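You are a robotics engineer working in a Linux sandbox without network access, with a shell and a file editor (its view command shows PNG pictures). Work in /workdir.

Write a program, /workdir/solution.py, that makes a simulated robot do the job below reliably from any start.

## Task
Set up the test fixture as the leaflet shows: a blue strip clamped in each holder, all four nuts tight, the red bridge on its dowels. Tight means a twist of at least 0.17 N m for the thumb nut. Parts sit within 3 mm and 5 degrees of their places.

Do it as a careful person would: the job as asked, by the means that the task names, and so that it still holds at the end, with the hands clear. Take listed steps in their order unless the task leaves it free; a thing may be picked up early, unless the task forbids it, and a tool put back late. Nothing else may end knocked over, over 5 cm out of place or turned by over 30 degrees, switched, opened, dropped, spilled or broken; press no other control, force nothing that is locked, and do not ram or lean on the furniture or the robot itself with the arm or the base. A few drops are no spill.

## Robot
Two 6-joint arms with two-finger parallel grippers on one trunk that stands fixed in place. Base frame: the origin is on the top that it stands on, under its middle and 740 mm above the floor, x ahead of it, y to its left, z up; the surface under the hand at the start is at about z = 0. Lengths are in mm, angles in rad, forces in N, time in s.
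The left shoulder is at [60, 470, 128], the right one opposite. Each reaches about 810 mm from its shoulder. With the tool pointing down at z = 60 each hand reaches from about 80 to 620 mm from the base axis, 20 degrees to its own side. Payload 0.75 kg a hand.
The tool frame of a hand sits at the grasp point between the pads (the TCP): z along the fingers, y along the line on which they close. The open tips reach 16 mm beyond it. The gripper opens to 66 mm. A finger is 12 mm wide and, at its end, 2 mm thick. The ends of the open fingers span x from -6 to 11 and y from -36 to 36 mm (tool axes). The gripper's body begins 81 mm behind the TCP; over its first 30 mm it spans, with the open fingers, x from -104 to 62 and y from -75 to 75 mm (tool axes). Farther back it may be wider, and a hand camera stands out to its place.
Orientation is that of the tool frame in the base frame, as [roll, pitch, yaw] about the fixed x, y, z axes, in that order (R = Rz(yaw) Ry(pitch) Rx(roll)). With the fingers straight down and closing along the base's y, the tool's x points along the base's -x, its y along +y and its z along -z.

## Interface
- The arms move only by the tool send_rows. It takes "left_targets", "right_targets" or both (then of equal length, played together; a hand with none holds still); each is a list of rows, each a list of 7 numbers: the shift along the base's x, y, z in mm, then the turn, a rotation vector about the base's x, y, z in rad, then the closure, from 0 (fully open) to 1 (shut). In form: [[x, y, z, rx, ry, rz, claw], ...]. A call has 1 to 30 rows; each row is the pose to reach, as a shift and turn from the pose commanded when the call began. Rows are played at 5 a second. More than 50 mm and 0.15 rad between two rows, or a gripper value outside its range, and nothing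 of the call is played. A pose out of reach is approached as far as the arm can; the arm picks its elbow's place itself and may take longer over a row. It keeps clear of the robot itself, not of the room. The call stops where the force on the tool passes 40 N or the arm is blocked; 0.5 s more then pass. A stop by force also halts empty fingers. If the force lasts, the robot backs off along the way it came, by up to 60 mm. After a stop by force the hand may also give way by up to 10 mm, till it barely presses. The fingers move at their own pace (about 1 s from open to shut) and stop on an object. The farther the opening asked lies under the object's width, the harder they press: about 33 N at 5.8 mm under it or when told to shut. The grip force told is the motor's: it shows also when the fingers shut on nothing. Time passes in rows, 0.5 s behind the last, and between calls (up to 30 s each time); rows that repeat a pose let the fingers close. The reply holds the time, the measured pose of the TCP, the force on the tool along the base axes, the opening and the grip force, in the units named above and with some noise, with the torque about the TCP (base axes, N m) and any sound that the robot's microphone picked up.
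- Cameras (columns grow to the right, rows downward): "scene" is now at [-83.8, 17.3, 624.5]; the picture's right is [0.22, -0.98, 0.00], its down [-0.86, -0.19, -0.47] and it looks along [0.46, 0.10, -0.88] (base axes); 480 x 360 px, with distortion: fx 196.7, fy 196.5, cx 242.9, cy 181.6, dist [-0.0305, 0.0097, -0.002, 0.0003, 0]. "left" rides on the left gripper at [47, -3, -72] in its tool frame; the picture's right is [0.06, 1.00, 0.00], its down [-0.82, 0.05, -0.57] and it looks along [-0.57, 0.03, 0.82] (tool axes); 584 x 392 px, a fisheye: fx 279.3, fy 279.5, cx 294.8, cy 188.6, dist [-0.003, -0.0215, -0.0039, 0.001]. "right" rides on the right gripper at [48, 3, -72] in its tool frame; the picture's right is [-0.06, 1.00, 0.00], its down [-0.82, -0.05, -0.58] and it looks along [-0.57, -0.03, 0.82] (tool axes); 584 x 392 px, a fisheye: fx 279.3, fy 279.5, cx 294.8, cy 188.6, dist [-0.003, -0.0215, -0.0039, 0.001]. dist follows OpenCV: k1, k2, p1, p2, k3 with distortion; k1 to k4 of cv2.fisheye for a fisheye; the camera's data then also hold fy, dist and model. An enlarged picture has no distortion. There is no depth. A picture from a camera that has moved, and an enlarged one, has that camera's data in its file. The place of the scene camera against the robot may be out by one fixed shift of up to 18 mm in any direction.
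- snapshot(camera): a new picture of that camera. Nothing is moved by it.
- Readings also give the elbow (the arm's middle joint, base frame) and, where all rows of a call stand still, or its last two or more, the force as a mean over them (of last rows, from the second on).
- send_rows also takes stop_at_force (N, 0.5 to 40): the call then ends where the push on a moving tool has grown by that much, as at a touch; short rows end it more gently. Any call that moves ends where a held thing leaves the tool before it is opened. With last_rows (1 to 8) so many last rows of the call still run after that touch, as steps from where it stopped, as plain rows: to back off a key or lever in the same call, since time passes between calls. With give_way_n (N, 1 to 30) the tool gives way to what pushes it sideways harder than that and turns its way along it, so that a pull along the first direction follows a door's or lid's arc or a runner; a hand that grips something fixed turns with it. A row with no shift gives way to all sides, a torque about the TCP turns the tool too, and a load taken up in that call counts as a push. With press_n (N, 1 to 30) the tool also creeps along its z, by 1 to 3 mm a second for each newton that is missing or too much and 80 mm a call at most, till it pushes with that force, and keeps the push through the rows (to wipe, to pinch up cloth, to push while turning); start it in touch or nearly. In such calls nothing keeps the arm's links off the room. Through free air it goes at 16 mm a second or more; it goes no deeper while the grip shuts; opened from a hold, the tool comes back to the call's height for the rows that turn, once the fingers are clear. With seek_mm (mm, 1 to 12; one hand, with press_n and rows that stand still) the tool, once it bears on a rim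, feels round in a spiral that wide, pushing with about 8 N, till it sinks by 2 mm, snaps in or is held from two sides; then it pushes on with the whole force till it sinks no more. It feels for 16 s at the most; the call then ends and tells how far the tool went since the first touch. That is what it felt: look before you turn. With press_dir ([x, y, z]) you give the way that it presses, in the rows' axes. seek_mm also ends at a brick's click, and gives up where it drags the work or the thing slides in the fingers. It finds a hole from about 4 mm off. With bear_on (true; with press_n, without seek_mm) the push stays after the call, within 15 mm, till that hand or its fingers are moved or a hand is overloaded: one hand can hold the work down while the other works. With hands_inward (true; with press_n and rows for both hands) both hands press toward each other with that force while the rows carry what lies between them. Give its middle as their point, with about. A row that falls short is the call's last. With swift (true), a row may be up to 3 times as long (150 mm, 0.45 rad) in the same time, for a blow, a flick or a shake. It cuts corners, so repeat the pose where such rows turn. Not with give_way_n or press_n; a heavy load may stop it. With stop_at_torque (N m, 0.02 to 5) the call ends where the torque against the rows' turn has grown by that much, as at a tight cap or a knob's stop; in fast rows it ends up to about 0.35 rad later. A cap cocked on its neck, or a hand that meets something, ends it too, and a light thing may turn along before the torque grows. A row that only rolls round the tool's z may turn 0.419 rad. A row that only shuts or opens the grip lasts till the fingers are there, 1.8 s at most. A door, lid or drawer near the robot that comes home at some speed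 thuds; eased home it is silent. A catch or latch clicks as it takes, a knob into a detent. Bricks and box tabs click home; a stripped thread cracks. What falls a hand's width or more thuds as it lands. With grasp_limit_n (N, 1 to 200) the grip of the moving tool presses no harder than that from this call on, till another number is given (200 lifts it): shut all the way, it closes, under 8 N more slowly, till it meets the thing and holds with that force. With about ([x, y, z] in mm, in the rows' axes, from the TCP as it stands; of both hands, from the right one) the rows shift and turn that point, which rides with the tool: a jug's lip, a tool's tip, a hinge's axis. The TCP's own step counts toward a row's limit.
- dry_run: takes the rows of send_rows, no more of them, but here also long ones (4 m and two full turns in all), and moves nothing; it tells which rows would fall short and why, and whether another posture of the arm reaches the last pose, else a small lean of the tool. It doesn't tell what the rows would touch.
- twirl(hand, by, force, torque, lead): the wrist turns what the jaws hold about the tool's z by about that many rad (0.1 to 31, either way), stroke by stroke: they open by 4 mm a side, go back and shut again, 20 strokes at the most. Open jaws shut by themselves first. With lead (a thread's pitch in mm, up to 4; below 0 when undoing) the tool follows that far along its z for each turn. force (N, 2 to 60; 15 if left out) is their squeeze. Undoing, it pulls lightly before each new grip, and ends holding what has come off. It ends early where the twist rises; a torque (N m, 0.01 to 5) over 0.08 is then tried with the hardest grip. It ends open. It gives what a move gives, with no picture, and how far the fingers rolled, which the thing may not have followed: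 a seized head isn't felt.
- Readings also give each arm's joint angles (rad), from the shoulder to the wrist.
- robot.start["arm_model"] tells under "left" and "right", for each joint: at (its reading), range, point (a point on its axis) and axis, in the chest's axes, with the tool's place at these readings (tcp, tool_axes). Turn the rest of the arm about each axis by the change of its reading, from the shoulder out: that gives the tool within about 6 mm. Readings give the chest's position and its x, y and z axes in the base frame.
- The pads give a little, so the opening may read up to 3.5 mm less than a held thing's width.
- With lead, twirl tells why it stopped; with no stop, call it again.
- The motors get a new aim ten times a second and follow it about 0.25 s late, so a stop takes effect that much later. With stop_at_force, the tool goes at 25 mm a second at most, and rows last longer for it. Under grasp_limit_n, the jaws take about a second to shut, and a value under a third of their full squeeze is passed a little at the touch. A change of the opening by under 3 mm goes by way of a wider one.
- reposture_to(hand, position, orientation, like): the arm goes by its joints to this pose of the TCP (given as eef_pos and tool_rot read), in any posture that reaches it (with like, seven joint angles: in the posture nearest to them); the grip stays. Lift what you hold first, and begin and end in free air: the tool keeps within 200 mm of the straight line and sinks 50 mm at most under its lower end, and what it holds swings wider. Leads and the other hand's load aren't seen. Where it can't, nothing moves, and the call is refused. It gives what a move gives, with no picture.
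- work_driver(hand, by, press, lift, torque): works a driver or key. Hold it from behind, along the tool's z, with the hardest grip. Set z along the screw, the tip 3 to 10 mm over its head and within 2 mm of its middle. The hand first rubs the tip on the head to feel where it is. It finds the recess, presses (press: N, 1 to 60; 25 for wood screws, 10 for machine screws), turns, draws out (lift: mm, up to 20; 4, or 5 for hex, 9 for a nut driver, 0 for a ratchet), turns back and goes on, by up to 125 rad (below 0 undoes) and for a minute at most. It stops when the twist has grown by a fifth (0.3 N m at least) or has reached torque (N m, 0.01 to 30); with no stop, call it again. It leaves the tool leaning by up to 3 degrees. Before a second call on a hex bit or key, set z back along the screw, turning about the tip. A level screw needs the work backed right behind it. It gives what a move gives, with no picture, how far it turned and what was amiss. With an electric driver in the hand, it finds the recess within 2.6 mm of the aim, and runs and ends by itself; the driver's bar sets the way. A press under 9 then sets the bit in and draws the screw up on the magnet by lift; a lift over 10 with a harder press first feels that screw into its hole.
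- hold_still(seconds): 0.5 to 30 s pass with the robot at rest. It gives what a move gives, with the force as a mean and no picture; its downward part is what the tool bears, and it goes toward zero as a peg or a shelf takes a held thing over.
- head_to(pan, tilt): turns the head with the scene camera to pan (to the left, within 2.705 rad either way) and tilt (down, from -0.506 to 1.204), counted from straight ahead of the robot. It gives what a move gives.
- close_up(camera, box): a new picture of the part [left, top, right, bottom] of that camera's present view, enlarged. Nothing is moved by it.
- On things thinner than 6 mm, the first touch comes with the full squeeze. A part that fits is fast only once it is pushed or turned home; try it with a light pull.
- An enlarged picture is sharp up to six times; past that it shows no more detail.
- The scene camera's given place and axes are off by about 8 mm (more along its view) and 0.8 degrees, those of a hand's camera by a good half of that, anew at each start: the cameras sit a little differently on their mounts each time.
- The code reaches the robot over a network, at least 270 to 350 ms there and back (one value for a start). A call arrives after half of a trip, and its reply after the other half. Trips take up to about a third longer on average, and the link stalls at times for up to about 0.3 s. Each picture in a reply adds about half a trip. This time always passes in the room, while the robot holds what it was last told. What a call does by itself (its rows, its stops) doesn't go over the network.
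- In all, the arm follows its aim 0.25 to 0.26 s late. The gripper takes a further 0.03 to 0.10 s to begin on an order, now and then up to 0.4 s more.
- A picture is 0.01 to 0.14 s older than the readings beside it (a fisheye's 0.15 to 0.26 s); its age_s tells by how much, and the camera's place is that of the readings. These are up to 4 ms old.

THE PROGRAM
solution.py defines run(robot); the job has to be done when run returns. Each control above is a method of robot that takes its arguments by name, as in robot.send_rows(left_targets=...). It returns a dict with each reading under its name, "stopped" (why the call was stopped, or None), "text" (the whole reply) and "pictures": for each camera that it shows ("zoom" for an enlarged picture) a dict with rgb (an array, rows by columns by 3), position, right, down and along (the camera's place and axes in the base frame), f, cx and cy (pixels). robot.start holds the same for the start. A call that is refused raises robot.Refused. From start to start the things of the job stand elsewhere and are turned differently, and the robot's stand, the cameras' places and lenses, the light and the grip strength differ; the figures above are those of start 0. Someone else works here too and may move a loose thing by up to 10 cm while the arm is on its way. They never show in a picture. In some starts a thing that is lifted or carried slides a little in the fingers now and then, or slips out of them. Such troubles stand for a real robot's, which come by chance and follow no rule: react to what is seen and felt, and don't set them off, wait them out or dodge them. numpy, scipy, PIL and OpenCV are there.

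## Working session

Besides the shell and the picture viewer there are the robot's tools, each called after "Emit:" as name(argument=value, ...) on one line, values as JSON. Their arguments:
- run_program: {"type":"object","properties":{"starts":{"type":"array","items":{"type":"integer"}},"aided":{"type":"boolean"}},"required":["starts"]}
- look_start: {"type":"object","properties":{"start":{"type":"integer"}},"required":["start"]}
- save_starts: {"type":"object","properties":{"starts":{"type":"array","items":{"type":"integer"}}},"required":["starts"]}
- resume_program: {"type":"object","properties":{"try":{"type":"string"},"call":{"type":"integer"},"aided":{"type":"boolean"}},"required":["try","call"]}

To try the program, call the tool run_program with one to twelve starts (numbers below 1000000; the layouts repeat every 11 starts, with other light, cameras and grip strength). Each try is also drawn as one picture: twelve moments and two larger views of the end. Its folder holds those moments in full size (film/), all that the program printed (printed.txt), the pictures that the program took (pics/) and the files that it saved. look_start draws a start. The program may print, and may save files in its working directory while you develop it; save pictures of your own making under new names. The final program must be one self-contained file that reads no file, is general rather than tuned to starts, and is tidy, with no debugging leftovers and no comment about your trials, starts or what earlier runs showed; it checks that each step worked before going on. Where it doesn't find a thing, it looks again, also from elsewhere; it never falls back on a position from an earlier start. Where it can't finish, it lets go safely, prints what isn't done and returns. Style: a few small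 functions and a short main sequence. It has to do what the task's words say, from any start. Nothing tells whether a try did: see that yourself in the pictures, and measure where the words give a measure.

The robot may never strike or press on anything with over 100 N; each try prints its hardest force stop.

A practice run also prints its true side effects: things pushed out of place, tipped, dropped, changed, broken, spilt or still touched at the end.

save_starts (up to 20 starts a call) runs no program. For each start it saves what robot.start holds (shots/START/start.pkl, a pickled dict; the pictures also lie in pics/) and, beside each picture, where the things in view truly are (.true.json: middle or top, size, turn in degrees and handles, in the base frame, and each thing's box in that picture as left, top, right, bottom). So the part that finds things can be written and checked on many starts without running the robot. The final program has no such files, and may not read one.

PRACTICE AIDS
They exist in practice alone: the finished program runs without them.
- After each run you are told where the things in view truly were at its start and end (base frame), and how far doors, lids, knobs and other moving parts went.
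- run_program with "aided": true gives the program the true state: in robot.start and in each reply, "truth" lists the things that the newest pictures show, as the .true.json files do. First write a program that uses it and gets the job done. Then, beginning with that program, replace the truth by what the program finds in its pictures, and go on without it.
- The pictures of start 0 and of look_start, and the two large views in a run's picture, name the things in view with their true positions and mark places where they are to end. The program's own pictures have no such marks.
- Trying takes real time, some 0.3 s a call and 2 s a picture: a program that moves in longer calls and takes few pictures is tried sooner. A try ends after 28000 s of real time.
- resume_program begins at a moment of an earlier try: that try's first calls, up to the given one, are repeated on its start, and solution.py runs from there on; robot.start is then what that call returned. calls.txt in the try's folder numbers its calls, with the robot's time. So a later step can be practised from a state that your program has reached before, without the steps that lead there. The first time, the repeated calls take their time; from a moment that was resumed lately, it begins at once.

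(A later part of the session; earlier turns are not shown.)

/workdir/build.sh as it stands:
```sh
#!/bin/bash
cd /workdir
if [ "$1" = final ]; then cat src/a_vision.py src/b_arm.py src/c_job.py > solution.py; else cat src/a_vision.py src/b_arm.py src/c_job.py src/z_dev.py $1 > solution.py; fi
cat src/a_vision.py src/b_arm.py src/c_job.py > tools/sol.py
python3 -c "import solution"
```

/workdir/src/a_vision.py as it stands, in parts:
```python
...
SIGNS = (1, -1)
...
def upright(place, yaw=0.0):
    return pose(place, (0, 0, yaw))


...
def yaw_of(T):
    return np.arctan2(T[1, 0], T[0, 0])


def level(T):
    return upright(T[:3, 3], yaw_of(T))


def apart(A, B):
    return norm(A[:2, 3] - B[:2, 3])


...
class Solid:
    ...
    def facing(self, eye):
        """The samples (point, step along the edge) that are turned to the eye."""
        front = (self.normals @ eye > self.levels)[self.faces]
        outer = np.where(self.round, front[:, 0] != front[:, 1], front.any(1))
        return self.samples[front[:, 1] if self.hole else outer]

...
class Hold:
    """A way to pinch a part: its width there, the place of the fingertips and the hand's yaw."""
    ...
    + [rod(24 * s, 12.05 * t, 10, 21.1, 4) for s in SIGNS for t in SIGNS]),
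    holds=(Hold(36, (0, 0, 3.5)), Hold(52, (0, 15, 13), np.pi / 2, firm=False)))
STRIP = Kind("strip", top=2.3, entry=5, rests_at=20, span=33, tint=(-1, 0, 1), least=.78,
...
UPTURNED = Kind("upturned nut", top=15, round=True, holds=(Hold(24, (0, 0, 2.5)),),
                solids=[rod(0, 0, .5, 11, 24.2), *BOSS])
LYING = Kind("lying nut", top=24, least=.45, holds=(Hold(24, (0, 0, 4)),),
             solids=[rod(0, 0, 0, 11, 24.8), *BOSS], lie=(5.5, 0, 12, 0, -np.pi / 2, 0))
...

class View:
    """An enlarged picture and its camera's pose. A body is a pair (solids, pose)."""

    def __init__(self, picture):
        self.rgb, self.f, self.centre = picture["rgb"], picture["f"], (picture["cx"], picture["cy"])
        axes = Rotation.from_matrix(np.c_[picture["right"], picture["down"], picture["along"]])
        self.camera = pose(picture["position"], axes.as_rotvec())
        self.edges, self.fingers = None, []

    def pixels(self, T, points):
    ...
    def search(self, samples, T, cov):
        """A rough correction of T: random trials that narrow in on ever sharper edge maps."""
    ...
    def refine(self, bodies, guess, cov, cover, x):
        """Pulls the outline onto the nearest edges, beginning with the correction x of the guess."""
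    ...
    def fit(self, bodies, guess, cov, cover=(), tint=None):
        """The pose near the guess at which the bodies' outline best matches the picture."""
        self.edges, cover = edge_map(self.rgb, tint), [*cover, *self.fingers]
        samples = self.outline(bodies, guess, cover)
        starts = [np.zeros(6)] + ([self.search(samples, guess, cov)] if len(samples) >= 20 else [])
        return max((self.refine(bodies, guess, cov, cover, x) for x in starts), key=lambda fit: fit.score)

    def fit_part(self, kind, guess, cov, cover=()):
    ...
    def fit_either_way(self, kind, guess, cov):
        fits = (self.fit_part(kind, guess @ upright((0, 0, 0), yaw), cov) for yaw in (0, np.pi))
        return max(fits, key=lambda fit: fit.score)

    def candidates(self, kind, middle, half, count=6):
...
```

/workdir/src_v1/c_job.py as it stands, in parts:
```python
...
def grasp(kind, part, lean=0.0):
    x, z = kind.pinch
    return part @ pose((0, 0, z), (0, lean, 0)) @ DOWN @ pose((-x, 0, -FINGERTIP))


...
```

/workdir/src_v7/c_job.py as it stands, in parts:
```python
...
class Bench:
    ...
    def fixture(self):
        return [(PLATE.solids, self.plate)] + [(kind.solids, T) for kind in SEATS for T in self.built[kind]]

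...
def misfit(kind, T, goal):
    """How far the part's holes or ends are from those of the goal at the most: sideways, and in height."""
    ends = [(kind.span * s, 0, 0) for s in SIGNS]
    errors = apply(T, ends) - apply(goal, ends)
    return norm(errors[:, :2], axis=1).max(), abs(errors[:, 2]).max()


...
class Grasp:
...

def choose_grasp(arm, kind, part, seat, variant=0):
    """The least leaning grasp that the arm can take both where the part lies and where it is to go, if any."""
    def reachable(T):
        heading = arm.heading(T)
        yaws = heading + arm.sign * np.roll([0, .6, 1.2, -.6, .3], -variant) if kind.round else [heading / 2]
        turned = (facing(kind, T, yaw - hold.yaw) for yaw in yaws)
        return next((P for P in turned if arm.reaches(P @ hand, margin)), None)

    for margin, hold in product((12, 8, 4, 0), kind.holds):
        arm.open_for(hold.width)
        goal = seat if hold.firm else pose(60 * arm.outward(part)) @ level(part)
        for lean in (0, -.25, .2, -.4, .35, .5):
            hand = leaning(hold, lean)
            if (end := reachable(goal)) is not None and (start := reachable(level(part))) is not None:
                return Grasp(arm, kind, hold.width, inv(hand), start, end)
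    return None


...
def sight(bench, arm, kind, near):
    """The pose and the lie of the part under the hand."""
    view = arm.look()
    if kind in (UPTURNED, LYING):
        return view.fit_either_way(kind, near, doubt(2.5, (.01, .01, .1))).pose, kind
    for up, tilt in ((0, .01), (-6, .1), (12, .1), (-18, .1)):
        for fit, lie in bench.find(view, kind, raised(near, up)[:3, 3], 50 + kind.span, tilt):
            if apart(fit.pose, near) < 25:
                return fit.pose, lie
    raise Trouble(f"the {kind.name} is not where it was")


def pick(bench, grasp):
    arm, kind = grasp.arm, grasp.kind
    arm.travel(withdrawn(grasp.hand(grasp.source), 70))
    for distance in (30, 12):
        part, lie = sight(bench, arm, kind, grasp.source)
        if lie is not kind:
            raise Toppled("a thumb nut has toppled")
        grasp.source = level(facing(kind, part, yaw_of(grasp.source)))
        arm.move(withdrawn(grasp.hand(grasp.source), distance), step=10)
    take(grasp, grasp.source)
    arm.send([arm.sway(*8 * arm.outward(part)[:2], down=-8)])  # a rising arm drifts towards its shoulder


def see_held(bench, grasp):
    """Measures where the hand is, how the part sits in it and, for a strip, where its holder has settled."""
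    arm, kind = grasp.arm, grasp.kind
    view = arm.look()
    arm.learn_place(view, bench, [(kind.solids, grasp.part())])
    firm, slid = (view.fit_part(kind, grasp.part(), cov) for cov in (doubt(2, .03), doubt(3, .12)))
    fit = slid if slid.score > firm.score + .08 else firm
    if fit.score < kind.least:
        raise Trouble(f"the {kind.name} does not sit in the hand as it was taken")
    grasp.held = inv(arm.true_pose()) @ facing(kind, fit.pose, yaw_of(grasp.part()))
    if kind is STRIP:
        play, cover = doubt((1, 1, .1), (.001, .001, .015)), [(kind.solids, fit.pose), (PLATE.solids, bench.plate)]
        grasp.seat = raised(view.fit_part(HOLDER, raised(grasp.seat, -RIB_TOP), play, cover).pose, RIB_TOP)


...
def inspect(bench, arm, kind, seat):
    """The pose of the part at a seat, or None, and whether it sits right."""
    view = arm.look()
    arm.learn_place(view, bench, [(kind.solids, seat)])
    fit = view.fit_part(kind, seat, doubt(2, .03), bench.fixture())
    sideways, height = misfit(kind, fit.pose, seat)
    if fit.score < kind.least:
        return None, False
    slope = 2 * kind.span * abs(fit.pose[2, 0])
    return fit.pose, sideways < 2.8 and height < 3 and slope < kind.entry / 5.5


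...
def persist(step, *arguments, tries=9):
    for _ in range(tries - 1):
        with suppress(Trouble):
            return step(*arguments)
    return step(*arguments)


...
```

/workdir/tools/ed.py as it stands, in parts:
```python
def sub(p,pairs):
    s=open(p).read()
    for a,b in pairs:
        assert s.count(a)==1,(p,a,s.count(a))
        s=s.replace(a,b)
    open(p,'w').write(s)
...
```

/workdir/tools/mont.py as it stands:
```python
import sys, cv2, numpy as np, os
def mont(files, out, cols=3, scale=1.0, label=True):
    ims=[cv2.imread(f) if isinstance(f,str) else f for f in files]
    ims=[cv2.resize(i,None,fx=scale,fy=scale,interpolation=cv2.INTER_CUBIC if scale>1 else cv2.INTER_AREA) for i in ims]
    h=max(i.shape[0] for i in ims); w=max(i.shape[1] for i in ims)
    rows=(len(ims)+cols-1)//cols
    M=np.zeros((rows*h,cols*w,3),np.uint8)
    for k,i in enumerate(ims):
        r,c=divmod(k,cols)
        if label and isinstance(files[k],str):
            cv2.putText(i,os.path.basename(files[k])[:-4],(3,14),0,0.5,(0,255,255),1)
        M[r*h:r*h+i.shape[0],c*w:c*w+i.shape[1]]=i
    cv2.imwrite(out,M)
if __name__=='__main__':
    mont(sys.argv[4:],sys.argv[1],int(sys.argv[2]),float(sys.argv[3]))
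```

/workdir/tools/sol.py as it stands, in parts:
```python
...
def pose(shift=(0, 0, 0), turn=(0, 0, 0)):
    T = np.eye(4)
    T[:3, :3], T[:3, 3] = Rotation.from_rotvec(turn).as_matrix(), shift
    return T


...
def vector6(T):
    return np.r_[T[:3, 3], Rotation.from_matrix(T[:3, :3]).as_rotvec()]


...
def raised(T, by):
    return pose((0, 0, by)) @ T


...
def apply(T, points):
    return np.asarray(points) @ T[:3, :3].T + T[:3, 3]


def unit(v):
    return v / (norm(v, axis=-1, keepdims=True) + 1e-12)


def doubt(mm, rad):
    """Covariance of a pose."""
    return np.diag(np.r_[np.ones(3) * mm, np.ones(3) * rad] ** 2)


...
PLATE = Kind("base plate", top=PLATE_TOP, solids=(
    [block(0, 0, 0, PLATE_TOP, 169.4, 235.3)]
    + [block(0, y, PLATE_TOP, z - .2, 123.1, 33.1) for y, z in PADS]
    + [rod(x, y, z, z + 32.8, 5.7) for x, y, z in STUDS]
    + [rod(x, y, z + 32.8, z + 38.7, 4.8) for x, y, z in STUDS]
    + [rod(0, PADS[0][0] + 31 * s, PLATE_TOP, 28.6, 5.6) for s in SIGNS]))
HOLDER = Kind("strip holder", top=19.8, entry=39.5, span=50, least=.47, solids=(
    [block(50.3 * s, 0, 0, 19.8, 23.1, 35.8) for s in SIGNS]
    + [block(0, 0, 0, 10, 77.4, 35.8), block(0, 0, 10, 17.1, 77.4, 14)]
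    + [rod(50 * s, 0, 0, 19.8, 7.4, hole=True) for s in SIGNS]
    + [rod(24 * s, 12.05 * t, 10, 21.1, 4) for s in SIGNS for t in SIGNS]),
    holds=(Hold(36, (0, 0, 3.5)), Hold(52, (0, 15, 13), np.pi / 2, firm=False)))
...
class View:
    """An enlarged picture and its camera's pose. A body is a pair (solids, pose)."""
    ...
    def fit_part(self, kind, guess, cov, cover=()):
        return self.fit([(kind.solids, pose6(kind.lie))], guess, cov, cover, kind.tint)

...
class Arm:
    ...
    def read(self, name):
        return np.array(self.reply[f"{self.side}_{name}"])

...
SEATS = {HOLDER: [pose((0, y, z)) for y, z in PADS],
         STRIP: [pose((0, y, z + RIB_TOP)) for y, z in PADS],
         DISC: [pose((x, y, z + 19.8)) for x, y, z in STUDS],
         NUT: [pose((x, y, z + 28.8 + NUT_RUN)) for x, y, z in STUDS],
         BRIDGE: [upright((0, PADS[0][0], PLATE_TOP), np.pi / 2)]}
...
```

```bash
cd /workdir && R=runs/030_start121; python3 tools/mont.py tmp/m.png 3 0.6 $R/fit_0078.jpg $R/fit_0166.jpg $R/fit_0171.jpg $R/fit_0177.jpg $R/fit_0180.jpg $R/fit_0193.jpg; cat tools/pic.py; python3 tools/pic.py tmp/m2.png 2 1 $R:171,175
```

```text
"""pic.py out cols scale run:n ... : raw pictures from logs"""
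import sys,pickle,cv2
sys.path.insert(0,'tools')
from mont import mont
C={}
ims=[]
for a in sys.argv[4:]:
    r,n=a.split(':')
    if r not in C: C[r]=pickle.load(open(f'runs/{r}/log.pkl','rb'))
    for k in n.split(','):
        e=next(e for e in C[r]['log'] if e['call']=='close_up' and e['n']==int(k))
        im=e['reply']['pictures']['zoom']['rgb'][...,::-1].copy()
        cv2.putText(im,f'{r} {k}',(3,14),0,.5,(0,255,255),1); ims.append(im)
mont(ims,sys.argv[1],int(sys.argv[2]),float(sys.argv[3]))Traceback (most recent call last):
  File "/workdir/tools/pic.py", line 9, in <module>
    if r not in C: C[r]=pickle.load(open(f'runs/{r}/log.pkl','rb'))
                                    ~~~~^^^^^^^^^^^^^^^^^^^^^^^^^^
FileNotFoundError: [Errno 2] No such file or directory: 'runs/runs/030_start121/log.pkl'
```

View /workdir/tmp/m.png

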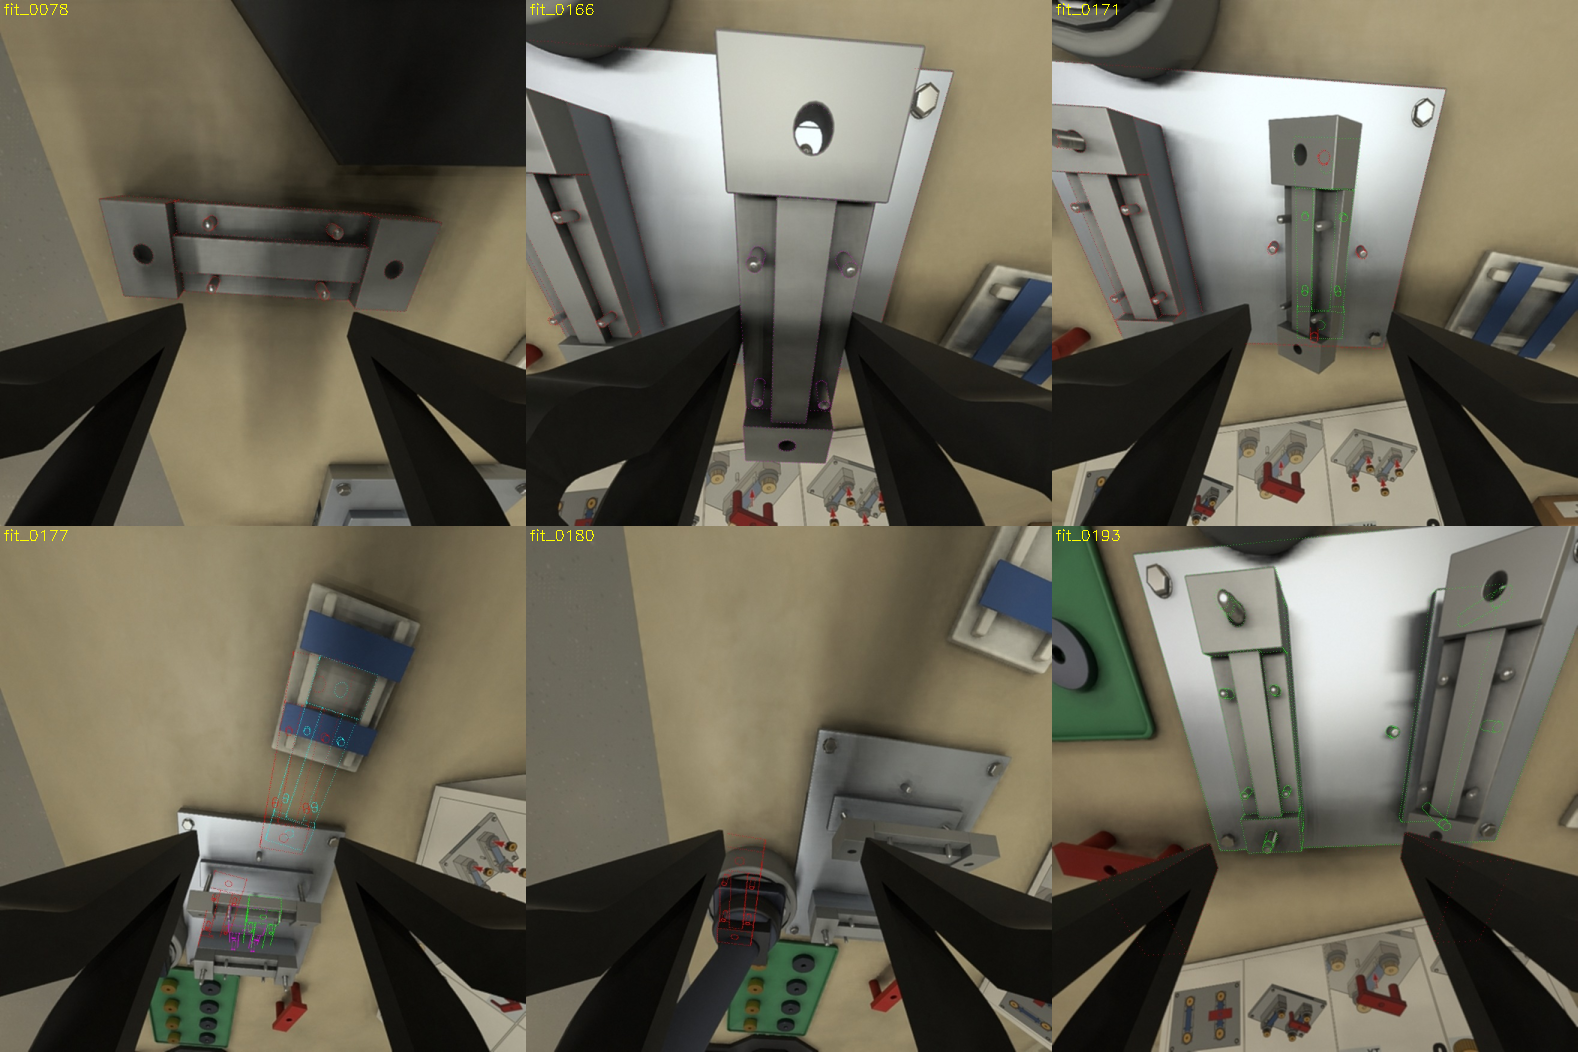

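```bash
cd /workdir && cat > tools/slips.py <<'E'
import sys,re,glob
n=0
for f in sorted(glob.glob('runs/*_start*/printed.txt')):
    L=open(f).read().split('\n')
    if not any(l.startswith('===== ') for l in L) or len(L)<300: continue
    n+=1
    cur=None;k=0
    for i,l in enumerate(L):
        if l.startswith('====='): cur=l.split(None,3)[-1]; k+=1
        if l.startswith('TROUBLE') and ('left the tool' in l or 'has slipped' in l or 'does not sit in the hand' in l):
            prev=[x for x in L[max(0,i-6):i] if '->' in x][-1:]
            m=re.search(r'-> (\[.*?\])',prev[0]).group(1) if prev else ''
            print(f[5:-12],k,cur,'|',m,'|',l[-75:-45] if 'left the' in l else l[12:60],'|','STOPPED' if any(x.startswith('Stopped') for x in L) else 'ok')
print(n)
E
python3 tools/slips.py
```

```text
009_start2 1 [ 181.05 -194.32    0.42] | [ 185.6 -193.8   96.9] | ): the held thing left the too | ok
009_start6 2 [ 33.72 335.21   0.03] | [ 34.1 314.9  77.8] | ): the held thing left the too | ok
009_start6 14 tighten | [ 60.1 -19.1  90.6] | ): the held thing left the too | ok
009_start6 15 tighten | [161.6 -17.4  90.4] | ): the held thing left the too | ok
009_start9 16 tighten | [173.3   0.4  91.5] | ): the held thing left the too | ok
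014_start23 23 tighten [ 50.  -58.   78.8] | [53.5 54.4 95.8] | ): the held thing left the too | STOPPED
014_start23 24 tighten [ 50.  -58.   78.8] | [53.6 61.2 99. ] | ): the held thing left the too | STOPPED
014_start23 25 tighten [ 50.  -58.   78.8] | [53.3 60.9 99.9] | ): the held thing left the too | STOPPED
014_start23 26 tighten [ 50.  -58.   78.8] | [55.  69.6 98.4] | ): the held thing left the too | STOPPED
014_start23 27 tighten [ 50.  -58.   78.8] | [ 53.6  59.3 100.6] | ): the held thing left the too | STOPPED
014_start23 28 tighten [ 50.  -58.   78.8] | [53.2 61.3 99.1] | ): the held thing left the too | STOPPED
014_start24 5 install strip | [  27.2 -195.   125.4] | ): the held thing left the too | ok
014_start25 1 install strip holder | [ 12.3 236.2 121.4] | ): the held thing left the too | ok
014_start28 3 install strip holder | [ 35.5 333.6  79.8] | ): the held thing left the too | ok
014_start28 10 install clamp disc | [  67.4 -320.3  127.8] | ): the held thing left the too | ok
014_start28 16 install thumb nut | [   4.1 -313.3  117.6] | ): the held thing left the too | ok
014_start29 15 tighten [-50.   52.   56.8] | [67.3 93.3 73.3] | ): the held thing left the too | ok
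014_start31 10 install clamp disc | [ 78.   -7.1 128.5] |  the clamp disc does not sit in the hand as it w | STOPPED
014_start31 11 install clamp disc | [  54.4 -349.5   71.5] | ): the held thing left the too | STOPPED
014_start31 13 install thumb nut | [158.2  -9.1 128.6] | ): the held thing left the too | STOPPED
015_start28 4 install strip | [172.6 144.4 129. ] | ): the held thing left the too | ok
015_start30 7 install clamp disc | [181.3 183.8 138. ] | ): the held thing left the too | ok
015_start31 7 install clamp disc | [  64.4 -232.   139.2] | ): the held thing left the too | ok
015_start35 8 install clamp disc | [232.  383.  138.6] | ): the held thing left the too | ok
016_start47 3 install strip holder | [  6.6 261.2 108.6] | ): the held thing left the too | ok
016_start50 18 install bridge | [135.9 105.9 167.5] | ): the held thing left the too | ok
016_start56 8 install clamp disc | [165.  373.9 134.3] | ): the held thing left the too | ok
018_start30 7 install clamp disc | [194.4 302.7 116.4] | ): the held thing left the too | ok
018_start57 9 install thumb nut | [251.7 197.  121.1] | ): the held thing left the too | ok
018_start57 10 install thumb nut | [251.1 192.2 141.2] | ): the held thing left the too | ok
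018_start60 2 install strip holder | [122.7 273.5  47. ] | ): the held thing left the too | ok
018_start67 6 install clamp disc | [151.9 124.1 138.2] | ): the held thing left the too | ok
019_start31 3 install strip holder | [  3.1 221.1 138.5] | ): the held thing left the too | STOPPED
019_start31 5 install strip | [166.1 236.  131.6] | ): the held thing left the too | STOPPED
019_start31 7 install strip | [171.1 289.9  38.6] | ): the held thing left the too | STOPPED
019_start31 14 install thumb nut | [   6.1 -163.1  131.7] | ): the held thing left the too | STOPPED
019_start31 17 install thumb nut | [ -10.3 -279.5  125.3] | ): the held thing left the too | STOPPED
019_start68 2 install strip holder | [ 282.2 -276.3  100.7] | ): the held thing left the too | ok
019_start68 12 install thumb nut | [278.8 298.6 109.2] | ): the held thing left the too | ok
019_start68 13 install thumb nut | [150.8 130.7 137.3] | ): the held thing left the too | ok
019_start72 6 install clamp disc | [  68.4 -131.4  138.5] | ): the held thing left the too | ok
019_start72 12 install thumb nut | [   0.1 -189.4  141.3] | ): the held thing left the too | ok
019_start74 14 install thumb nut | [293.1 381.4 104.4] | ): the held thing left the too | ok
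019_start78 9 install thumb nut | [270.9 196.2 138.4] | ): the held thing left the too | STOPPED
019_start78 14 install thumb nut | [262.2 380.8 133. ] | ): the held thing left the too | STOPPED
019_start79 2 install strip holder | [ 278.6 -247.   103.8] | ): the held thing left the too | ok
022_start31 10 install thumb nut | [ 75.7 -10.1 135.9] |  the thumb nut does not sit in the hand as it wa | ok
025_start82 2 install strip holder | [ 89.1 269.6  50.6] | ): the held thing left the too | ok
025_start84 11 install thumb nut | [  32.2 -177.6  105.6] | ): the held thing left the too | ok
025_start85 2 install strip holder | [ 120.3 -211.3  114.2] | ): the held thing left the too | ok
025_start88 8 install clamp disc | [  91.4 -136.8  122.9] | ): the held thing left the too | ok
025_start88 11 install clamp disc | [  85.6 -252.1  107.5] | ): the held thing left the too | ok
028_start86 8 install clamp disc | [  53.9 -288.6  138.8] | ): the held thing left the too | ok
028_start98 14 install clamp disc | [ 128.9 -321.9  113.7] | ): the held thing left the too | STOPPED
028_start98 19 install thumb nut | [  55.8 -311.2  135.2] | ): the held thing left the too | STOPPED
028_start99 11 install thumb nut | [  19.  -187.3  130.8] | ): the held thing left the too | ok
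030_start120 10 install thumb nut | [  45.3 -143.2  106.6] | ): the held thing left the too | ok
030_start121 4 install strip holder | [139.4  94.3  97.3] | ): the held thing left the too | STOPPED
030_start128 4 install strip | [258.3 228.9 110. ] | ): the held thing left the too | ok
100
```

```bash
cd /workdir && cat > tmp/askew.py <<'E'
import sys,pickle,time
sys.path.insert(0,'tools')
from sol import *
np.set_printoptions(precision=2,suppress=True)
D=pickle.load(open('runs/030_start121/log.pkl','rb'))
st=[e for e in D['log'] if e['call']=='state' and e['n']==171][0]['state']
plate=st['plate']
cover=[(PLATE.solids,plate)]+[(HOLDER.solids,T) for T in st['built']['strip holder']]
seat=plate@SEATS[HOLDER][0]
for n in (171,175,177,193):
    e=next(e for e in D['log'] if e['call']=='close_up' and e['n']==n)
    v=View(e['reply']['pictures']['zoom'])
    f=[e for e in D['log'] if e['call']=='fit' and e['n']==n]
    v.camera=f[-1]['camera'] if f else st['camera']
    for up in (30,35):
      for roll in (-.4,0,.25,.4,.55):
        T=raised(seat,up)@pose(turn=(roll,0,0))
        depth = np.r_[6 * unit(apply(inv(T), v.camera[:3, 3])), 0, 0, 0]
        t=time.time()
        fit=v.fit_part(HOLDER,T,doubt(2,(.1,.1,.04))+np.outer(depth,depth),cover)
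        print(n,up,roll,round(fit.score,2),vector6(inv(seat)@fit.pose),round(time.time()-t,1))
E
python3 tmp/askew.py; cat tools/resume.py; cat exp/tumble2.py
```

```text
171 30 -0.4 0.35 [ 1.29 -3.39 29.95 -0.48 -0.04 -0.01] 0.5
171 30 0 0.7 [ 0.38  0.69 34.13  0.63 -0.    0.  ] 0.4
171 30 0.25 0.7 [ 0.38  0.69 34.14  0.63 -0.    0.  ] 0.4
171 30 0.4 0.7 [ 0.38  0.7  34.15  0.63 -0.    0.  ] 0.4
171 30 0.55 0.7 [ 0.38  0.7  34.15  0.63 -0.    0.  ] 0.4
171 35 -0.4 0.33 [ 0.98 -3.39 29.84 -0.48 -0.02 -0.01] 0.4
171 35 0 0.7 [ 0.38  0.69 34.14  0.63 -0.    0.  ] 0.3
171 35 0.25 0.7 [ 0.38  0.69 34.15  0.63 -0.    0.  ] 0.4
171 35 0.4 0.7 [ 0.38  0.7  34.15  0.63 -0.    0.  ] 0.4
171 35 0.55 0.7 [ 0.38  0.7  34.16  0.63 -0.    0.  ] 0.4
175 30 -0.4 0.39 [ -8.03 -10.31  53.92   0.06  -0.21  -0.02] 0.4
175 30 0 0.46 [-2.67 -1.29 39.29  0.55 -0.22  0.03] 0.4
175 30 0.25 0.56 [-2.54 -1.28 40.96  0.58  0.02 -0.  ] 0.4
175 30 0.4 0.56 [-2.51 -1.22 40.92  0.58  0.02 -0.  ] 0.4
175 30 0.55 0.56 [-2.53 -1.18 40.99  0.58  0.02 -0.  ] 0.4
175 35 -0.4 0.29 [ 1.02 -3.37 34.35 -0.64 -0.2   0.09] 0.4
175 35 0 0.56 [-3.67 -1.7  43.34  0.57  0.03 -0.01] 0.4
175 35 0.25 0.56 [-3.26 -1.5  42.53  0.58  0.03 -0.  ] 0.4
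175 35 0.4 0.56 [-3.12 -1.41 42.26  0.58  0.02 -0.  ] 0.4
175 35 0.55 0.56 [-3.02 -1.32 42.06  0.58  0.02 -0.  ] 0.4
177 30 -0.4 0.43 [-7.01 24.46 45.21 -0.62  0.02 -0.01] 0.4
177 30 0 0.34 [-8.35 12.4  66.49  0.57 -0.01  0.  ] 0.4
177 30 0.25 0.61 [-1.03  4.26 34.88  0.82  0.01 -0.01] 0.4
177 30 0.4 0.61 [-1.09  4.51 35.1   0.83  0.01 -0.01] 0.4
177 30 0.55 0.64 [-1.05  4.39 35.24  0.81  0.   -0.01] 0.4
177 35 -0.4 0.52 [-0.83 -9.03 44.03 -0.65  0.    0.  ] 0.5
177 35 0 0.51 [ -0.22 -10.53  42.08  -0.64  -0.03   0.01] 0.4
177 35 0.25 0.56 [-0.89  1.69 34.36  0.71  0.01  0.  ] 0.4
177 35 0.4 0.61 [-0.9   3.79 34.37  0.82  0.   -0.  ] 0.4
177 35 0.55 0.61 [-1.    4.21 34.77  0.82  0.01 -0.01] 0.4
193 30 -0.4 0.33 [ 0.04 -4.02 38.54 -0.28  0.07  0.04] 0.4
193 30 0 0.51 [ 1.29 -8.87 34.7   0.12  0.02  0.01] 0.4
193 30 0.25 0.65 [ 0.53  0.63 34.72  0.63  0.   -0.  ] 0.4
193 30 0.4 0.65 [ 0.53  0.63 34.73  0.63  0.   -0.  ] 0.4
193 30 0.55 0.65 [ 0.53  0.63 34.74  0.63  0.   -0.  ] 0.4
193 35 -0.4 0.39 [-0.79  1.03 31.86 -0.59  0.04  0.04] 0.4
193 35 0 0.51 [ 1.3  -8.88 34.75  0.12  0.01  0.01] 0.4
193 35 0.25 0.65 [ 0.53  0.62 34.74  0.63  0.   -0.  ] 0.4
193 35 0.4 0.65 [ 0.53  0.63 34.75  0.63  0.   -0.  ] 0.4
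193 35 0.55 0.65 [ 0.53  0.63 34.75  0.63  0.   -0.  ] 0.4
"""resume.py run n 'python body using bench' : builds a solution.py that goes on from a logged state"""
import pickle, sys, base64, subprocess, zlib
run, n, body = sys.argv[1], int(sys.argv[2]), sys.argv[3]
if body.endswith('.py'): body = open(body).read()
D = pickle.load(open(f'runs/{run}/log.pkl', 'rb'))
state = [e for e in D['log'] if e['call'] == 'state' and e['n'] <= n][-1]['state']
if 'vacated' not in state:
    S=[e['state'] for e in D['log'] if e['call']=='state' and e['n']<=n]; V=[]
    for s in S:
        for T in s['loose']['strip holder']+s['loose']['clamp disc']:
            if all(abs(T-U)[:2,3].max()>20 for U in V): V.append(T)
    state['vacated']=V; print([T[:3,3].round() for T in V])
last = [e for e in D['log'] if 'reply' in e and e['n'] <= n and 'left_eef_pos' in e['reply'] and e['call'] not in ('close_up','dry_run')][-1]['reply']
last = {k: v for k, v in last.items() if k != 'pictures'}
start = dict(D['start']); sc = dict(start['pictures']['scene']); sc['rgb'] = sc['rgb'] * 0; start['pictures'] = {'scene': sc}
blob = base64.b64encode(zlib.compress(pickle.dumps((state, last, start)))).decode()
open('/tmp/res.py', 'w').write(f'''
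import base64 as _b, zlib as _z
def _run(robot):
    state, last, robot.start = _pk.loads(_z.decompress(_b.b64decode("{blob}")))
    bench = Bench(robot)
    bench.camera, bench.plate, bench.missed = state["camera"], state["plate"], state["missed"]
    bench.vacated = state["vacated"]
    for k in SEATS: bench.built[k], bench.loose[k] = state["built"][k.name], []
    for a, s in zip(bench.arms, state["arms"]):
        vars(a).update(s); a.reply = last
        if a.side == state["at_work"]: bench.at_work = a
''' + ''.join('    ' + l + '\n' for l in body.split('\n')))
subprocess.run(['./build.sh', '/tmp/res.py'])
def truth():
    r = robot.snapshot(camera="scene")
    print("TRUTH", [(t["centre"], t["tilt"], t["yaw"]) for t in r.get("truth", []) if t["name"] == "thumb nut"])
for _ in range(4 - len(bench.built[NUT])):
    persist(install, bench, NUT); truth()
```

```bash
cd /workdir && cat > tmp/e.py <<'E'
from ed import sub
sub('src/a_vision.py',[
('''def apart(A, B):''','''def askew(T):
    return T[2, 2] < np.cos(.35)


def apart(A, B):'''),
('''class View:
''','''def best_of(fits):
    return max(fits, key=lambda fit: fit.score)


class View:
'''),
('''        return max((self.refine(bodies, guess, cov, cover, x) for x in starts), key=lambda fit: fit.score)
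''','''        return best_of(self.refine(bodies, guess, cov, cover, x) for x in starts)
'''),
('''        fits = (self.fit_part(kind, guess @ upright((0, 0, 0), yaw), cov) for yaw in (0, np.pi))
        return max(fits, key=lambda fit: fit.score)
''','''        return best_of(self.fit_part(kind, guess @ upright((0, 0, 0), yaw), cov) for yaw in (0, np.pi))
'''),
('Hold(52, (0, 15, 13)','Hold(52, (0, 15.5, 13)'),
])
sub('src/c_job.py',[
('''def choose_grasp(''','''def squared(T):
    """The pose by which to pinch a part: the jaws level one that is only a little tilted."""
    return T if askew(T) else level(T)


def choose_grasp('''),
('(start := reachable(level(part)))','(start := reachable(squared(part)))'),
('''    if kind in (UPTURNED, LYING):
''','''    if kind in (UPTURNED, LYING) or askew(near):
'''),
('grasp.source = level(facing(kind, part, yaw_of(grasp.source)))','grasp.source = squared(facing(kind, part, yaw_of(grasp.source)))'),
('''    sideways, height = misfit(kind, fit.pose, seat)
    if fit.score < kind.least:
        return None, False
''','''    if fit.score < kind.least:
        perches = (raised(seat, kind.entry - 5) @ pose(turn=(.4 * s, 0, 0)) for s in SIGNS)
        fit = best_of(view.fit_part(kind, T, doubt(3, .15), bench.fixture()) for T in perches)
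        return (fit.pose if fit.score > kind.least + .08 else None), False
    sideways, height = misfit(kind, fit.pose, seat)
'''),
])
E
PYTHONPATH=tools python3 tmp/e.py && cat > exp/askew.py <<'E'
seat = bench.plate @ SEATS[HOLDER][0]
part, seated = inspect(bench, bench.at_work, HOLDER, seat)
print(part, seated)
bench.loose[HOLDER] = [part]
persist(install, bench, HOLDER, tries=3)
E
grep -n "^1\(69\|70\|71\)\b" runs/030_start121/calls.txt | cut -c1-120; python3 tools/resume.py 030_start121 171 exp/askew.py
```

```text
169:169 254.7 s send_rows
170:170 257.1 s send_rows
171:171 257.4 s close_up
```

Emit:
resume_program(try="030_start121", call=171)

```text
start 121: the program ran to its end; ended at 334 s after 51 calls; force stops 1, the hardest at 40 N; side effects: none; picture: runs/031_start121/film.png
truly, at the start (base frame, mm): strip holder middle [24.0, 239.0, 11.0], turned -65.0 degrees; test strip middle [177.0, 303.0, 21.0], turned -97.0 degrees; clamp disc middle [80.0, -131.0, 9.0], turned -92.0 degrees; clamp disc middle [79.0, -191.0, 9.0], turned -92.0 degrees; strip holder middle [-8.0, 336.0, 11.0], turned -93.0 degrees; test strip middle [171.0, 253.0, 21.0], turned -97.0 degrees; clamp disc middle [77.0, -251.0, 9.0], turned -92.0 degrees; clamp disc middle [76.0, -311.0, 9.0], turned -92.0 degrees; shadow bridge middle [213.0, -145.0, 23.0], turned -105.0 degrees; thumb nut middle [15.0, -129.0, 12.0], turned -92.0 degrees; thumb nut middle [13.0, -189.0, 12.0], turned -92.0 degrees; thumb nut middle [11.0, -249.0, 12.0], turned -92.0 degrees; thumb nut middle [10.0, -309.0, 12.0], turned -92.0 degrees; strip carton middle [540.0, 560.0, 23.0], turned -83.0 degrees; clamp tray middle [46.0, -220.0, 5.0], turned -92.0 degrees; strip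 rest middle [174.0, 278.0, 10.0], turned -97.0 degrees
truly, at the end (base frame, mm): strip holder middle [130.0, -8.0, 55.0], turned -90.0 degrees; test strip middle [177.0, 303.0, 21.0], turned -97.0 degrees; clamp disc middle [80.0, -131.0, 9.0], turned -92.0 degrees; clamp disc middle [79.0, -191.0, 9.0], turned -92.0 degrees; strip holder middle [130.0, 101.0, 33.0], turned -90.0 degrees; test strip middle [171.0, 253.0, 21.0], turned -97.0 degrees; clamp disc middle [77.0, -251.0, 9.0], turned -92.0 degrees; clamp disc middle [76.0, -311.0, 9.0], turned -92.0 degrees; shadow bridge middle [213.0, -145.0, 23.0], turned -105.0 degrees; thumb nut middle [15.0, -129.0, 12.0], turned -92.0 degrees; thumb nut middle [13.0, -189.0, 12.0], turned -92.0 degrees; thumb nut middle [11.0, -249.0, 12.0], turned -92.0 degrees; thumb nut middle [10.0, -309.0, 12.0], turned -92.0 degrees; strip rest middle [174.0, 278.0, 10.0], turned -97.0 degrees; leaflet middle [431.0, 41.0, 133.0], turned -76.0 degrees; clamp tray middle [46.0, -220.0, 5.0], turned -92.0 degrees
```

```bash
cd /workdir && cut -c1-170 runs/031_start121/printed.txt | head -48
```

```text
  #1 close_up left
      fit learn_place base plate score 0.66 size 3238 d [ 0.18  0.   -0.08  0.18  0.03 -0.05] at [136.36  43.97  -0.08]
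      fit inspect strip holder score 0.32 size 1658 d [ 1.24  0.32  4.97 -9.61  0.98  0.28] at [137.42  96.29  26.97]
      fit <genexpr> strip holder score 0.71 size 1872 d [ 0.38  0.77 -0.35 13.13 -0.2  -0.02] at [136.56  96.74  56.15]
      fit <genexpr> strip holder score 0.34 size 1633 d [  0.37  -6.23   1.04 -32.7    0.78   4.57] at [136.55  89.74  57.54]
[[  1.    -0.    -0.   136.56]
 [ -0.     0.81  -0.59  96.74]
 [  0.     0.59   0.81  56.15]
 [  0.     0.     0.     1.  ]] False
===== #1 t0 install strip holder
  #2 t262 grip l [0. 0. 0.] -> [139.5  93.6 146.5] [ 0.2 -0.2 -0.2] F [0.5, -2.9, -4.4] 0.0 gap 50.0 
  #3 dry every row is in reach
  #4 dry every row is in reach
  #5 t264 move l [ -1.8 -49.6 -16. ] -> [140.2  44.  136.4] [34.9 -0.6 -0. ] F [-2.2, 17.3, -3.1] -0.03 gap 50.0 
  #6 t266 move l [-0.9  0.1 -7.9] -> [140.1  44.1 128.7] [36.3 -0.5  0. ] F [-1.4, 18.4, -2.2] -0.03 gap 50.0 
  #7 close_up left
      fit <genexpr> strip holder score 0.75 size 1421 d [ 0.41 -0.33  0.32  0.41  0.08 -0.26] at [136.97  96.41  56.47]
      fit <genexpr> strip holder score 0.75 size 1421 d [ 0.41 -0.33  0.32  0.41  0.08 -0.26] at [136.97  96.41  56.47]
  #8 t269 move l [  0.4  22.8 -32.2] -> [137.6  67.2  87.8] [37.5  0.1 -0.5] F [2.9, -19.1, -2.7] 0.01 gap 50.0 
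  #9 close_up left
      fit <genexpr> strip holder score 0.78 size 1750 d [ 0.13  0.74  0.35  0.47 -0.15 -0.08] at [137.11  97.15  56.82]
      fit <genexpr> strip holder score 0.78 size 1750 d [ 0.13  0.74  0.35  0.47 -0.15 -0.08] at [137.11  97.15  56.82]
  #10 t271 move l [ 2.5 10.9 -5.7] -> [139.4  77.4  82. ] [36.9  0.2 -0.5] F [3.1, -17.9, -1.8] 0.04 gap 50.0 
  #11 t273 step_down l [ 0.5  2.7 -3.8] -> [140.1  79.7  80.6] [37.5 -0.2 -0.3] F [2.3, -14.2, -1.8] 0.06 gap 50.0 
  #12 t274 step_down l [-0.1  2.7 -3.8] -> [139.6  83.1  78.5] [38.  -0.1 -0.3] F [0.4, -5.3, -2.5] -0.01 gap 50.0 
  #13 t276 step_down l [ 0.3  1.5 -3.8] -> [139.7  84.8  76.6] [38.3 -0.1 -0.4] F [-0.3, 2.4, -1.8] 0.03 gap 50.0 
  #14 t277 step_down l [ 0.2  0.2 -3.4] -> [140.6  84.7  76.4] [38.4 -0.4 -0.3] F [-0.9, -1.2, 1.7] 0.05 gap 50.0 
  #15 t279 step_down l [-0.5  0.2 -3.3] -> [140.7  84.8  74.8] [38.1 -0.4 -0.3] F [0.0, 2.3, 3.4] 0.0 gap 50.0 
  #16 t280 step_down l [-0.6  0.2 -2. ] -> [140.7  85.1  73. ] [38.3 -0.4 -0.3] F [0.4, -2.5, 3.4] 0.01 gap 50.0 
  #17 t281 step_down l [-0.6 -0.  -0.8] -> [139.7  84.7  72.7] [38.1 -0.1 -0.3] F [-0.3, -0.1, 4.0] 0.01 gap 50.0 
  > come_down 7 calls [-0.27 -0.41  0.5   1.21  0.13  0.03]
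  #18 t283 grip l [0. 0. 0.] -> [139.8  84.3  71.9] [37.9 -0.2 -0.3] F [0.4, 0.6, 4.1] 0.03 gap 35.5 
  #19 t284 pick l [ 1.5 -7.1  2.3] -> [139.8  84.2  71.9] [37.9 -0.2 -0.3] F [0.3, 1.6, 7.4] 0.0 gap 35.5 
  #20 t286 rise l [-0.6 -0.3 67.8] -> [140.3  78.  124. ] [37.8  0.1 -0.6] F [0.6, -5.6, -13.0] -0.01 gap 35.5 
  #21 t289 move l [-0.4 18.3  6.4] -> [139.2  96.  137. ] [-0.3 -0.1  0.7] F [2.3, -15.3, -3.9] 0.03 gap 35.5 
  #22 t290 move l [ -0.2  -0.  -26. ] -> [139.5  96.5 121.9] [-1.6 -0.3 -0.1] F [0.4, -1.7, 0.0] -0.03 gap 35.5 
  #23 close_up left
      fit learn_place base plate score 0.71 size 2236 d [0.01 0.19 0.14 0.12 0.1  0.05] at [136.19  44.17   0.14]
      fit <genexpr> strip holder score 0.74 size 1670 d [-0.08  1.12  0.72 -0.93  0.33  0.14] at [136.51  96.97 102.96]
      fit <genexpr> strip holder score 0.74 size 1670 d [-0.08  1.11  0.72 -0.94  0.33  0.14] at [136.51  96.97 102.96]
  #24 t295 move l [ -0.4  -1.8 -27.5] -> [140.1  95.   94.7] [ 0.7 -0.2 -0. ] F [0.6, -0.2, -0.2] -0.03 gap 35.5 
  #25 t296 step_down l [-0.7 -0.3 -6. ] -> [140.   94.4  88.6] [ 0.7 -0.2 -0. ] F [0.1, -0.2, -0.6] -0.03 gap 35.5 
  #26 t298 step_down l [-0.6  0.2 -1.9] -> [138.4  95.2  86.3] [ 0.7  0.1 -0.4] F [-0.1, -1.3, -0.6] 0.0 gap 35.5 
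  > come_down 2 calls [-0.89  0.61  0.07 -0.2   0.38 -0.25]
  #27 close_up left
      fit learn_place base plate score 0.79 size 992 d [ 0.27 -0.04 -0.04  0.17 -0.21 -0.16] at [136.45  43.94  -0.04]
      fit <genexpr> strip holder score 0.76 size 1671 d [ 0.14 -0.12  0.28  0.11  0.2  -0.05] at [135.13  96.44  67.8 ]
      fit <genexpr> strip holder score 0.76 size 1671 d [ 0.14 -0.12  0.28  0.11  0.2  -0.05] at [135.13  96.44  67.8 ]
```

```bash
cd /workdir && for s in 122 123 126; do echo == $s; grep -B14 "the strip does not sit" runs/030_start$s/printed.txt | grep "lower\|inspect\|grip\|see_held" | cut -c1-160; grep -A90 "the strip does not sit" runs/030_start$s/printed.txt | grep "=====\|ident\|inspect" | head -8 | cut -c1-160; done; grep -h "fit inspect strip score" runs/030_*/printed.txt | cut -c1-120
```

```text
== 122
      fit see_held strip holder score 0.65 size 672 d [ 0.02  0.06 -0.07 -0.   -0.03  0.01] at [114.44 -46.13  21.87]
  #185 t328 lower r [0. 0. 6.] -> [118.  -46.7  53.6] [ 0.3  0.2 -0.5] F [-0.2, -2.4, 0.9] 0.03 gap 18.0 
  > lower 4 calls [ 0.53 -0.32  1.68  0.47  0.13 -0.04]
  #186 t329 grip r [0. 0. 0.] -> [116.6 -47.   53.2] [ 0.   0.7 -0.4] F [-1.3, -6.5, 0.2] 0.01 gap 33.0 
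      fit inspect strip score 1.01 size 397 d [ 0.52 -0.28  1.35  0.04 -1.29 -0.13] at [114.9  -46.65  40.55]
===== #188 t332 install strip
    ident strip score 1.00 at [114.82 -46.81  41.15] -1
    ident strip score 1.00 at [114.81 -47.01  41.22] -1
      fit inspect strip score 1.02 size 394 d [ 0.37  0.27  0.1   0.03  0.25 -0.11] at [114.75 -46.1   39.3 ]
===== #221 t382 install clamp disc
    ident clamp disc score 0.77 at [179.08 382.14   3.97] 0
    ident clamp disc score 0.76 at [182.31 321.87   4.15] 0
    ident clamp disc score 0.77 at [185.55 261.68   4.26] 0
== 123
      fit see_held strip holder score 0.62 size 702 d [-0.66  0.23  0.04  0.   -0.04  0.29] at [113.76 -56.17  21.99]
  #178 t305 lower r [0. 0. 6.] -> [117.7 -56.7  54.2] [-0.4  1.3  0.5] F [-0.4, -2.2, 1.4] -0.03 gap 17.7 
  > lower 4 calls [ 0.4  -0.2   0.95 -0.39  1.46  0.37]
  #179 t307 grip r [0. 0. 0.] -> [117.4 -57.   54. ] [-0.4  1.3  0.5] F [-0.2, 0.2, 0.5] 0.0 gap 33.0 
      fit inspect strip score 1.02 size 357 d [-0.73 -0.54  1.53 -0.15  1.39  0.38] at [113.21 -56.41  40.73]
===== #181 t309 install strip
    ident strip score 1.01 at [113.27 -56.78  40.12] 1
    ident strip score 1.02 at [113.27 -56.65  39.97] 1
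      fit inspect strip score 1.02 size 351 d [-0.33 -0.45  0.74  0.02 -0.05  0.13] at [113.62 -56.32  39.94]
===== #211 t354 install clamp disc
    ident clamp disc score 0.74 at [192.1  322.77   4.22] 0
    ident clamp disc score 0.74 at [185.86 262.86   4.14] 0
    ident clamp disc score 0.74 at [198.45 382.75   4.11] 0
== 126
  #291 t446 lower l [-0.  0.  6.] -> [144.6  90.8  52.1] [ 0.1 -0.5 -0.1] F [-1.4, 5.3, -1.8] 0.02 gap 18.0 
  > lower 4 calls [ 1.1   0.54  0.8  -0.38  0.08 -0.  ]
  #292 t447 grip l [0. 0. 0.] -> [143.3  90.8  52. ] [ 0.1 -0.1 -0.1] F [-0.4, -2.5, 1.2] -0.01 gap 32.6 
      fit inspect strip score 1.00 size 394 d [ 1.23  0.62  1.7  -0.02 -1.23 -0.13] at [140.75  91.71  40.9 ]
===== #294 t449 install strip
    ident strip score 1.00 at [141.07  91.86  41.44] 0
    ident strip score 1.00 at [140.69  91.94  41.28] 0
      fit inspect strip score 1.01 size 357 d [ 0.52 -0.35  0.6  -0.02 -0.31 -0.21] at [140.03  90.74  39.8 ]
===== #336 t510 install clamp disc
    ident clamp disc score 0.71 at [ 108.7  -329.33    4.03] 0
    ident clamp disc score 0.68 at [ 125.16 -149.14    5.34] 0
    ident clamp disc score 0.69 at [ 114.11 -268.97    4.87] 0
      fit inspect strip score 1.02 size 385 d [ 0.24  0.71  0.47  0.05 -0.05  0.23] at [112.52 -10.7   61.67]
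      fit inspect strip score 1.01 size 350 d [-0.54  0.52  1.07 -0.   -0.25  0.04] at [111.44  99.1   40.27]
      fit inspect strip score 1.02 size 387 d [ 0.42  0.61  1.02  0.03 -0.18  0.13] at [115.66  64.23  62.22]
      fit inspect strip score 1.01 size 397 d [ 0.52 -0.28  1.35  0.04 -1.29 -0.13] at [114.9  -46.65  40.55]
      fit inspect strip score 1.02 size 394 d [ 0.37  0.27  0.1   0.03  0.25 -0.11] at [114.75 -46.1   39.3 ]
      fit inspect strip score 1.02 size 398 d [-0.17 -0.05  0.65 -0.02  0.15 -0.53] at [113.47  54.08  61.85]
      fit inspect strip score 1.02 size 357 d [-0.73 -0.54  1.53 -0.15  1.39  0.38] at [113.21 -56.41  40.73]
      fit inspect strip score 1.02 size 351 d [-0.33 -0.45  0.74  0.02 -0.05  0.13] at [113.62 -56.32  39.94]
      fit inspect strip score 1.01 size 489 d [-0.61 -0.16  0.9   0.04 -0.04 -0.69] at [122.22  -7.76  62.1 ]
      fit inspect strip score 1.01 size 527 d [-0.02  0.04  0.73 -0.04 -0.26 -0.06] at [123.65 102.44  39.93]
      fit inspect strip score 1.01 size 396 d [ 0.03 -0.03  0.75 -0.02 -0.26  0.37] at [129.18 -23.5   61.95]
      fit inspect strip score 1.01 size 303 d [-0.58  0.95  0.17 -0.07  0.05  0.22] at [127.78  87.47  39.37]
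      fit inspect strip score 1.01 size 334 d [ 0.4   0.06  0.37 -0.01 -0.15  0.04] at [140.43 -18.84  61.57]
      fit inspect strip score 1.00 size 394 d [ 1.23  0.62  1.7  -0.02 -1.23 -0.13] at [140.75  91.71  40.9 ]
      fit inspect strip score 1.01 size 357 d [ 0.52 -0.35  0.6  -0.02 -0.31 -0.21] at [140.03  90.74  39.8 ]
      fit inspect strip score 1.02 size 357 d [ 0.51  0.49  0.54  0.01 -0.2  -0.11] at [149.21 -15.84  61.74]
      fit inspect strip score 1.02 size 317 d [-0.94 -0.48  0.54  0.03 -0.01 -0.17] at [149.32  93.18  39.74]
      fit inspect strip score 1.02 size 326 d [-0.66 -0.04  0.08 -0.09  0.14 -0.33] at [127.87 -11.65  61.28]
      fit inspect strip score 1.01 size 309 d [-0.6   0.7   0.46  0.02  0.25 -0.23] at [127.95  99.1   39.66]
      fit inspect strip score 1.02 size 370 d [ 0.22  0.01  0.39  0.05 -0.32  0.07] at [138.31  62.33  61.59]
      fit inspect strip score 1.02 size 323 d [ 0.49 -0.89 -0.1   0.01 -0.15  0.01] at [138.8  -48.57  39.1 ]
      fit inspect strip score 1.02 size 361 d [-0.23  0.65  0.28 -0.02 -0.35 -0.08] at [119.16   1.86  61.48]
      fit inspect strip score 1.02 size 353 d [-0.42  0.45  1.02  0.03 -0.39 -0.21] at [117.89 111.65  40.22]
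      fit inspect strip score 1.02 size 391 d [ 0.27 -0.56  0.6  -0.04 -0.43  0.03] at [120.96 -10.1   61.8 ]
      fit inspect strip score 1.02 size 313 d [-0.63  1.05  0.26 -0.08 -0.1  -0.04] at [119.26 101.51  39.46]
```

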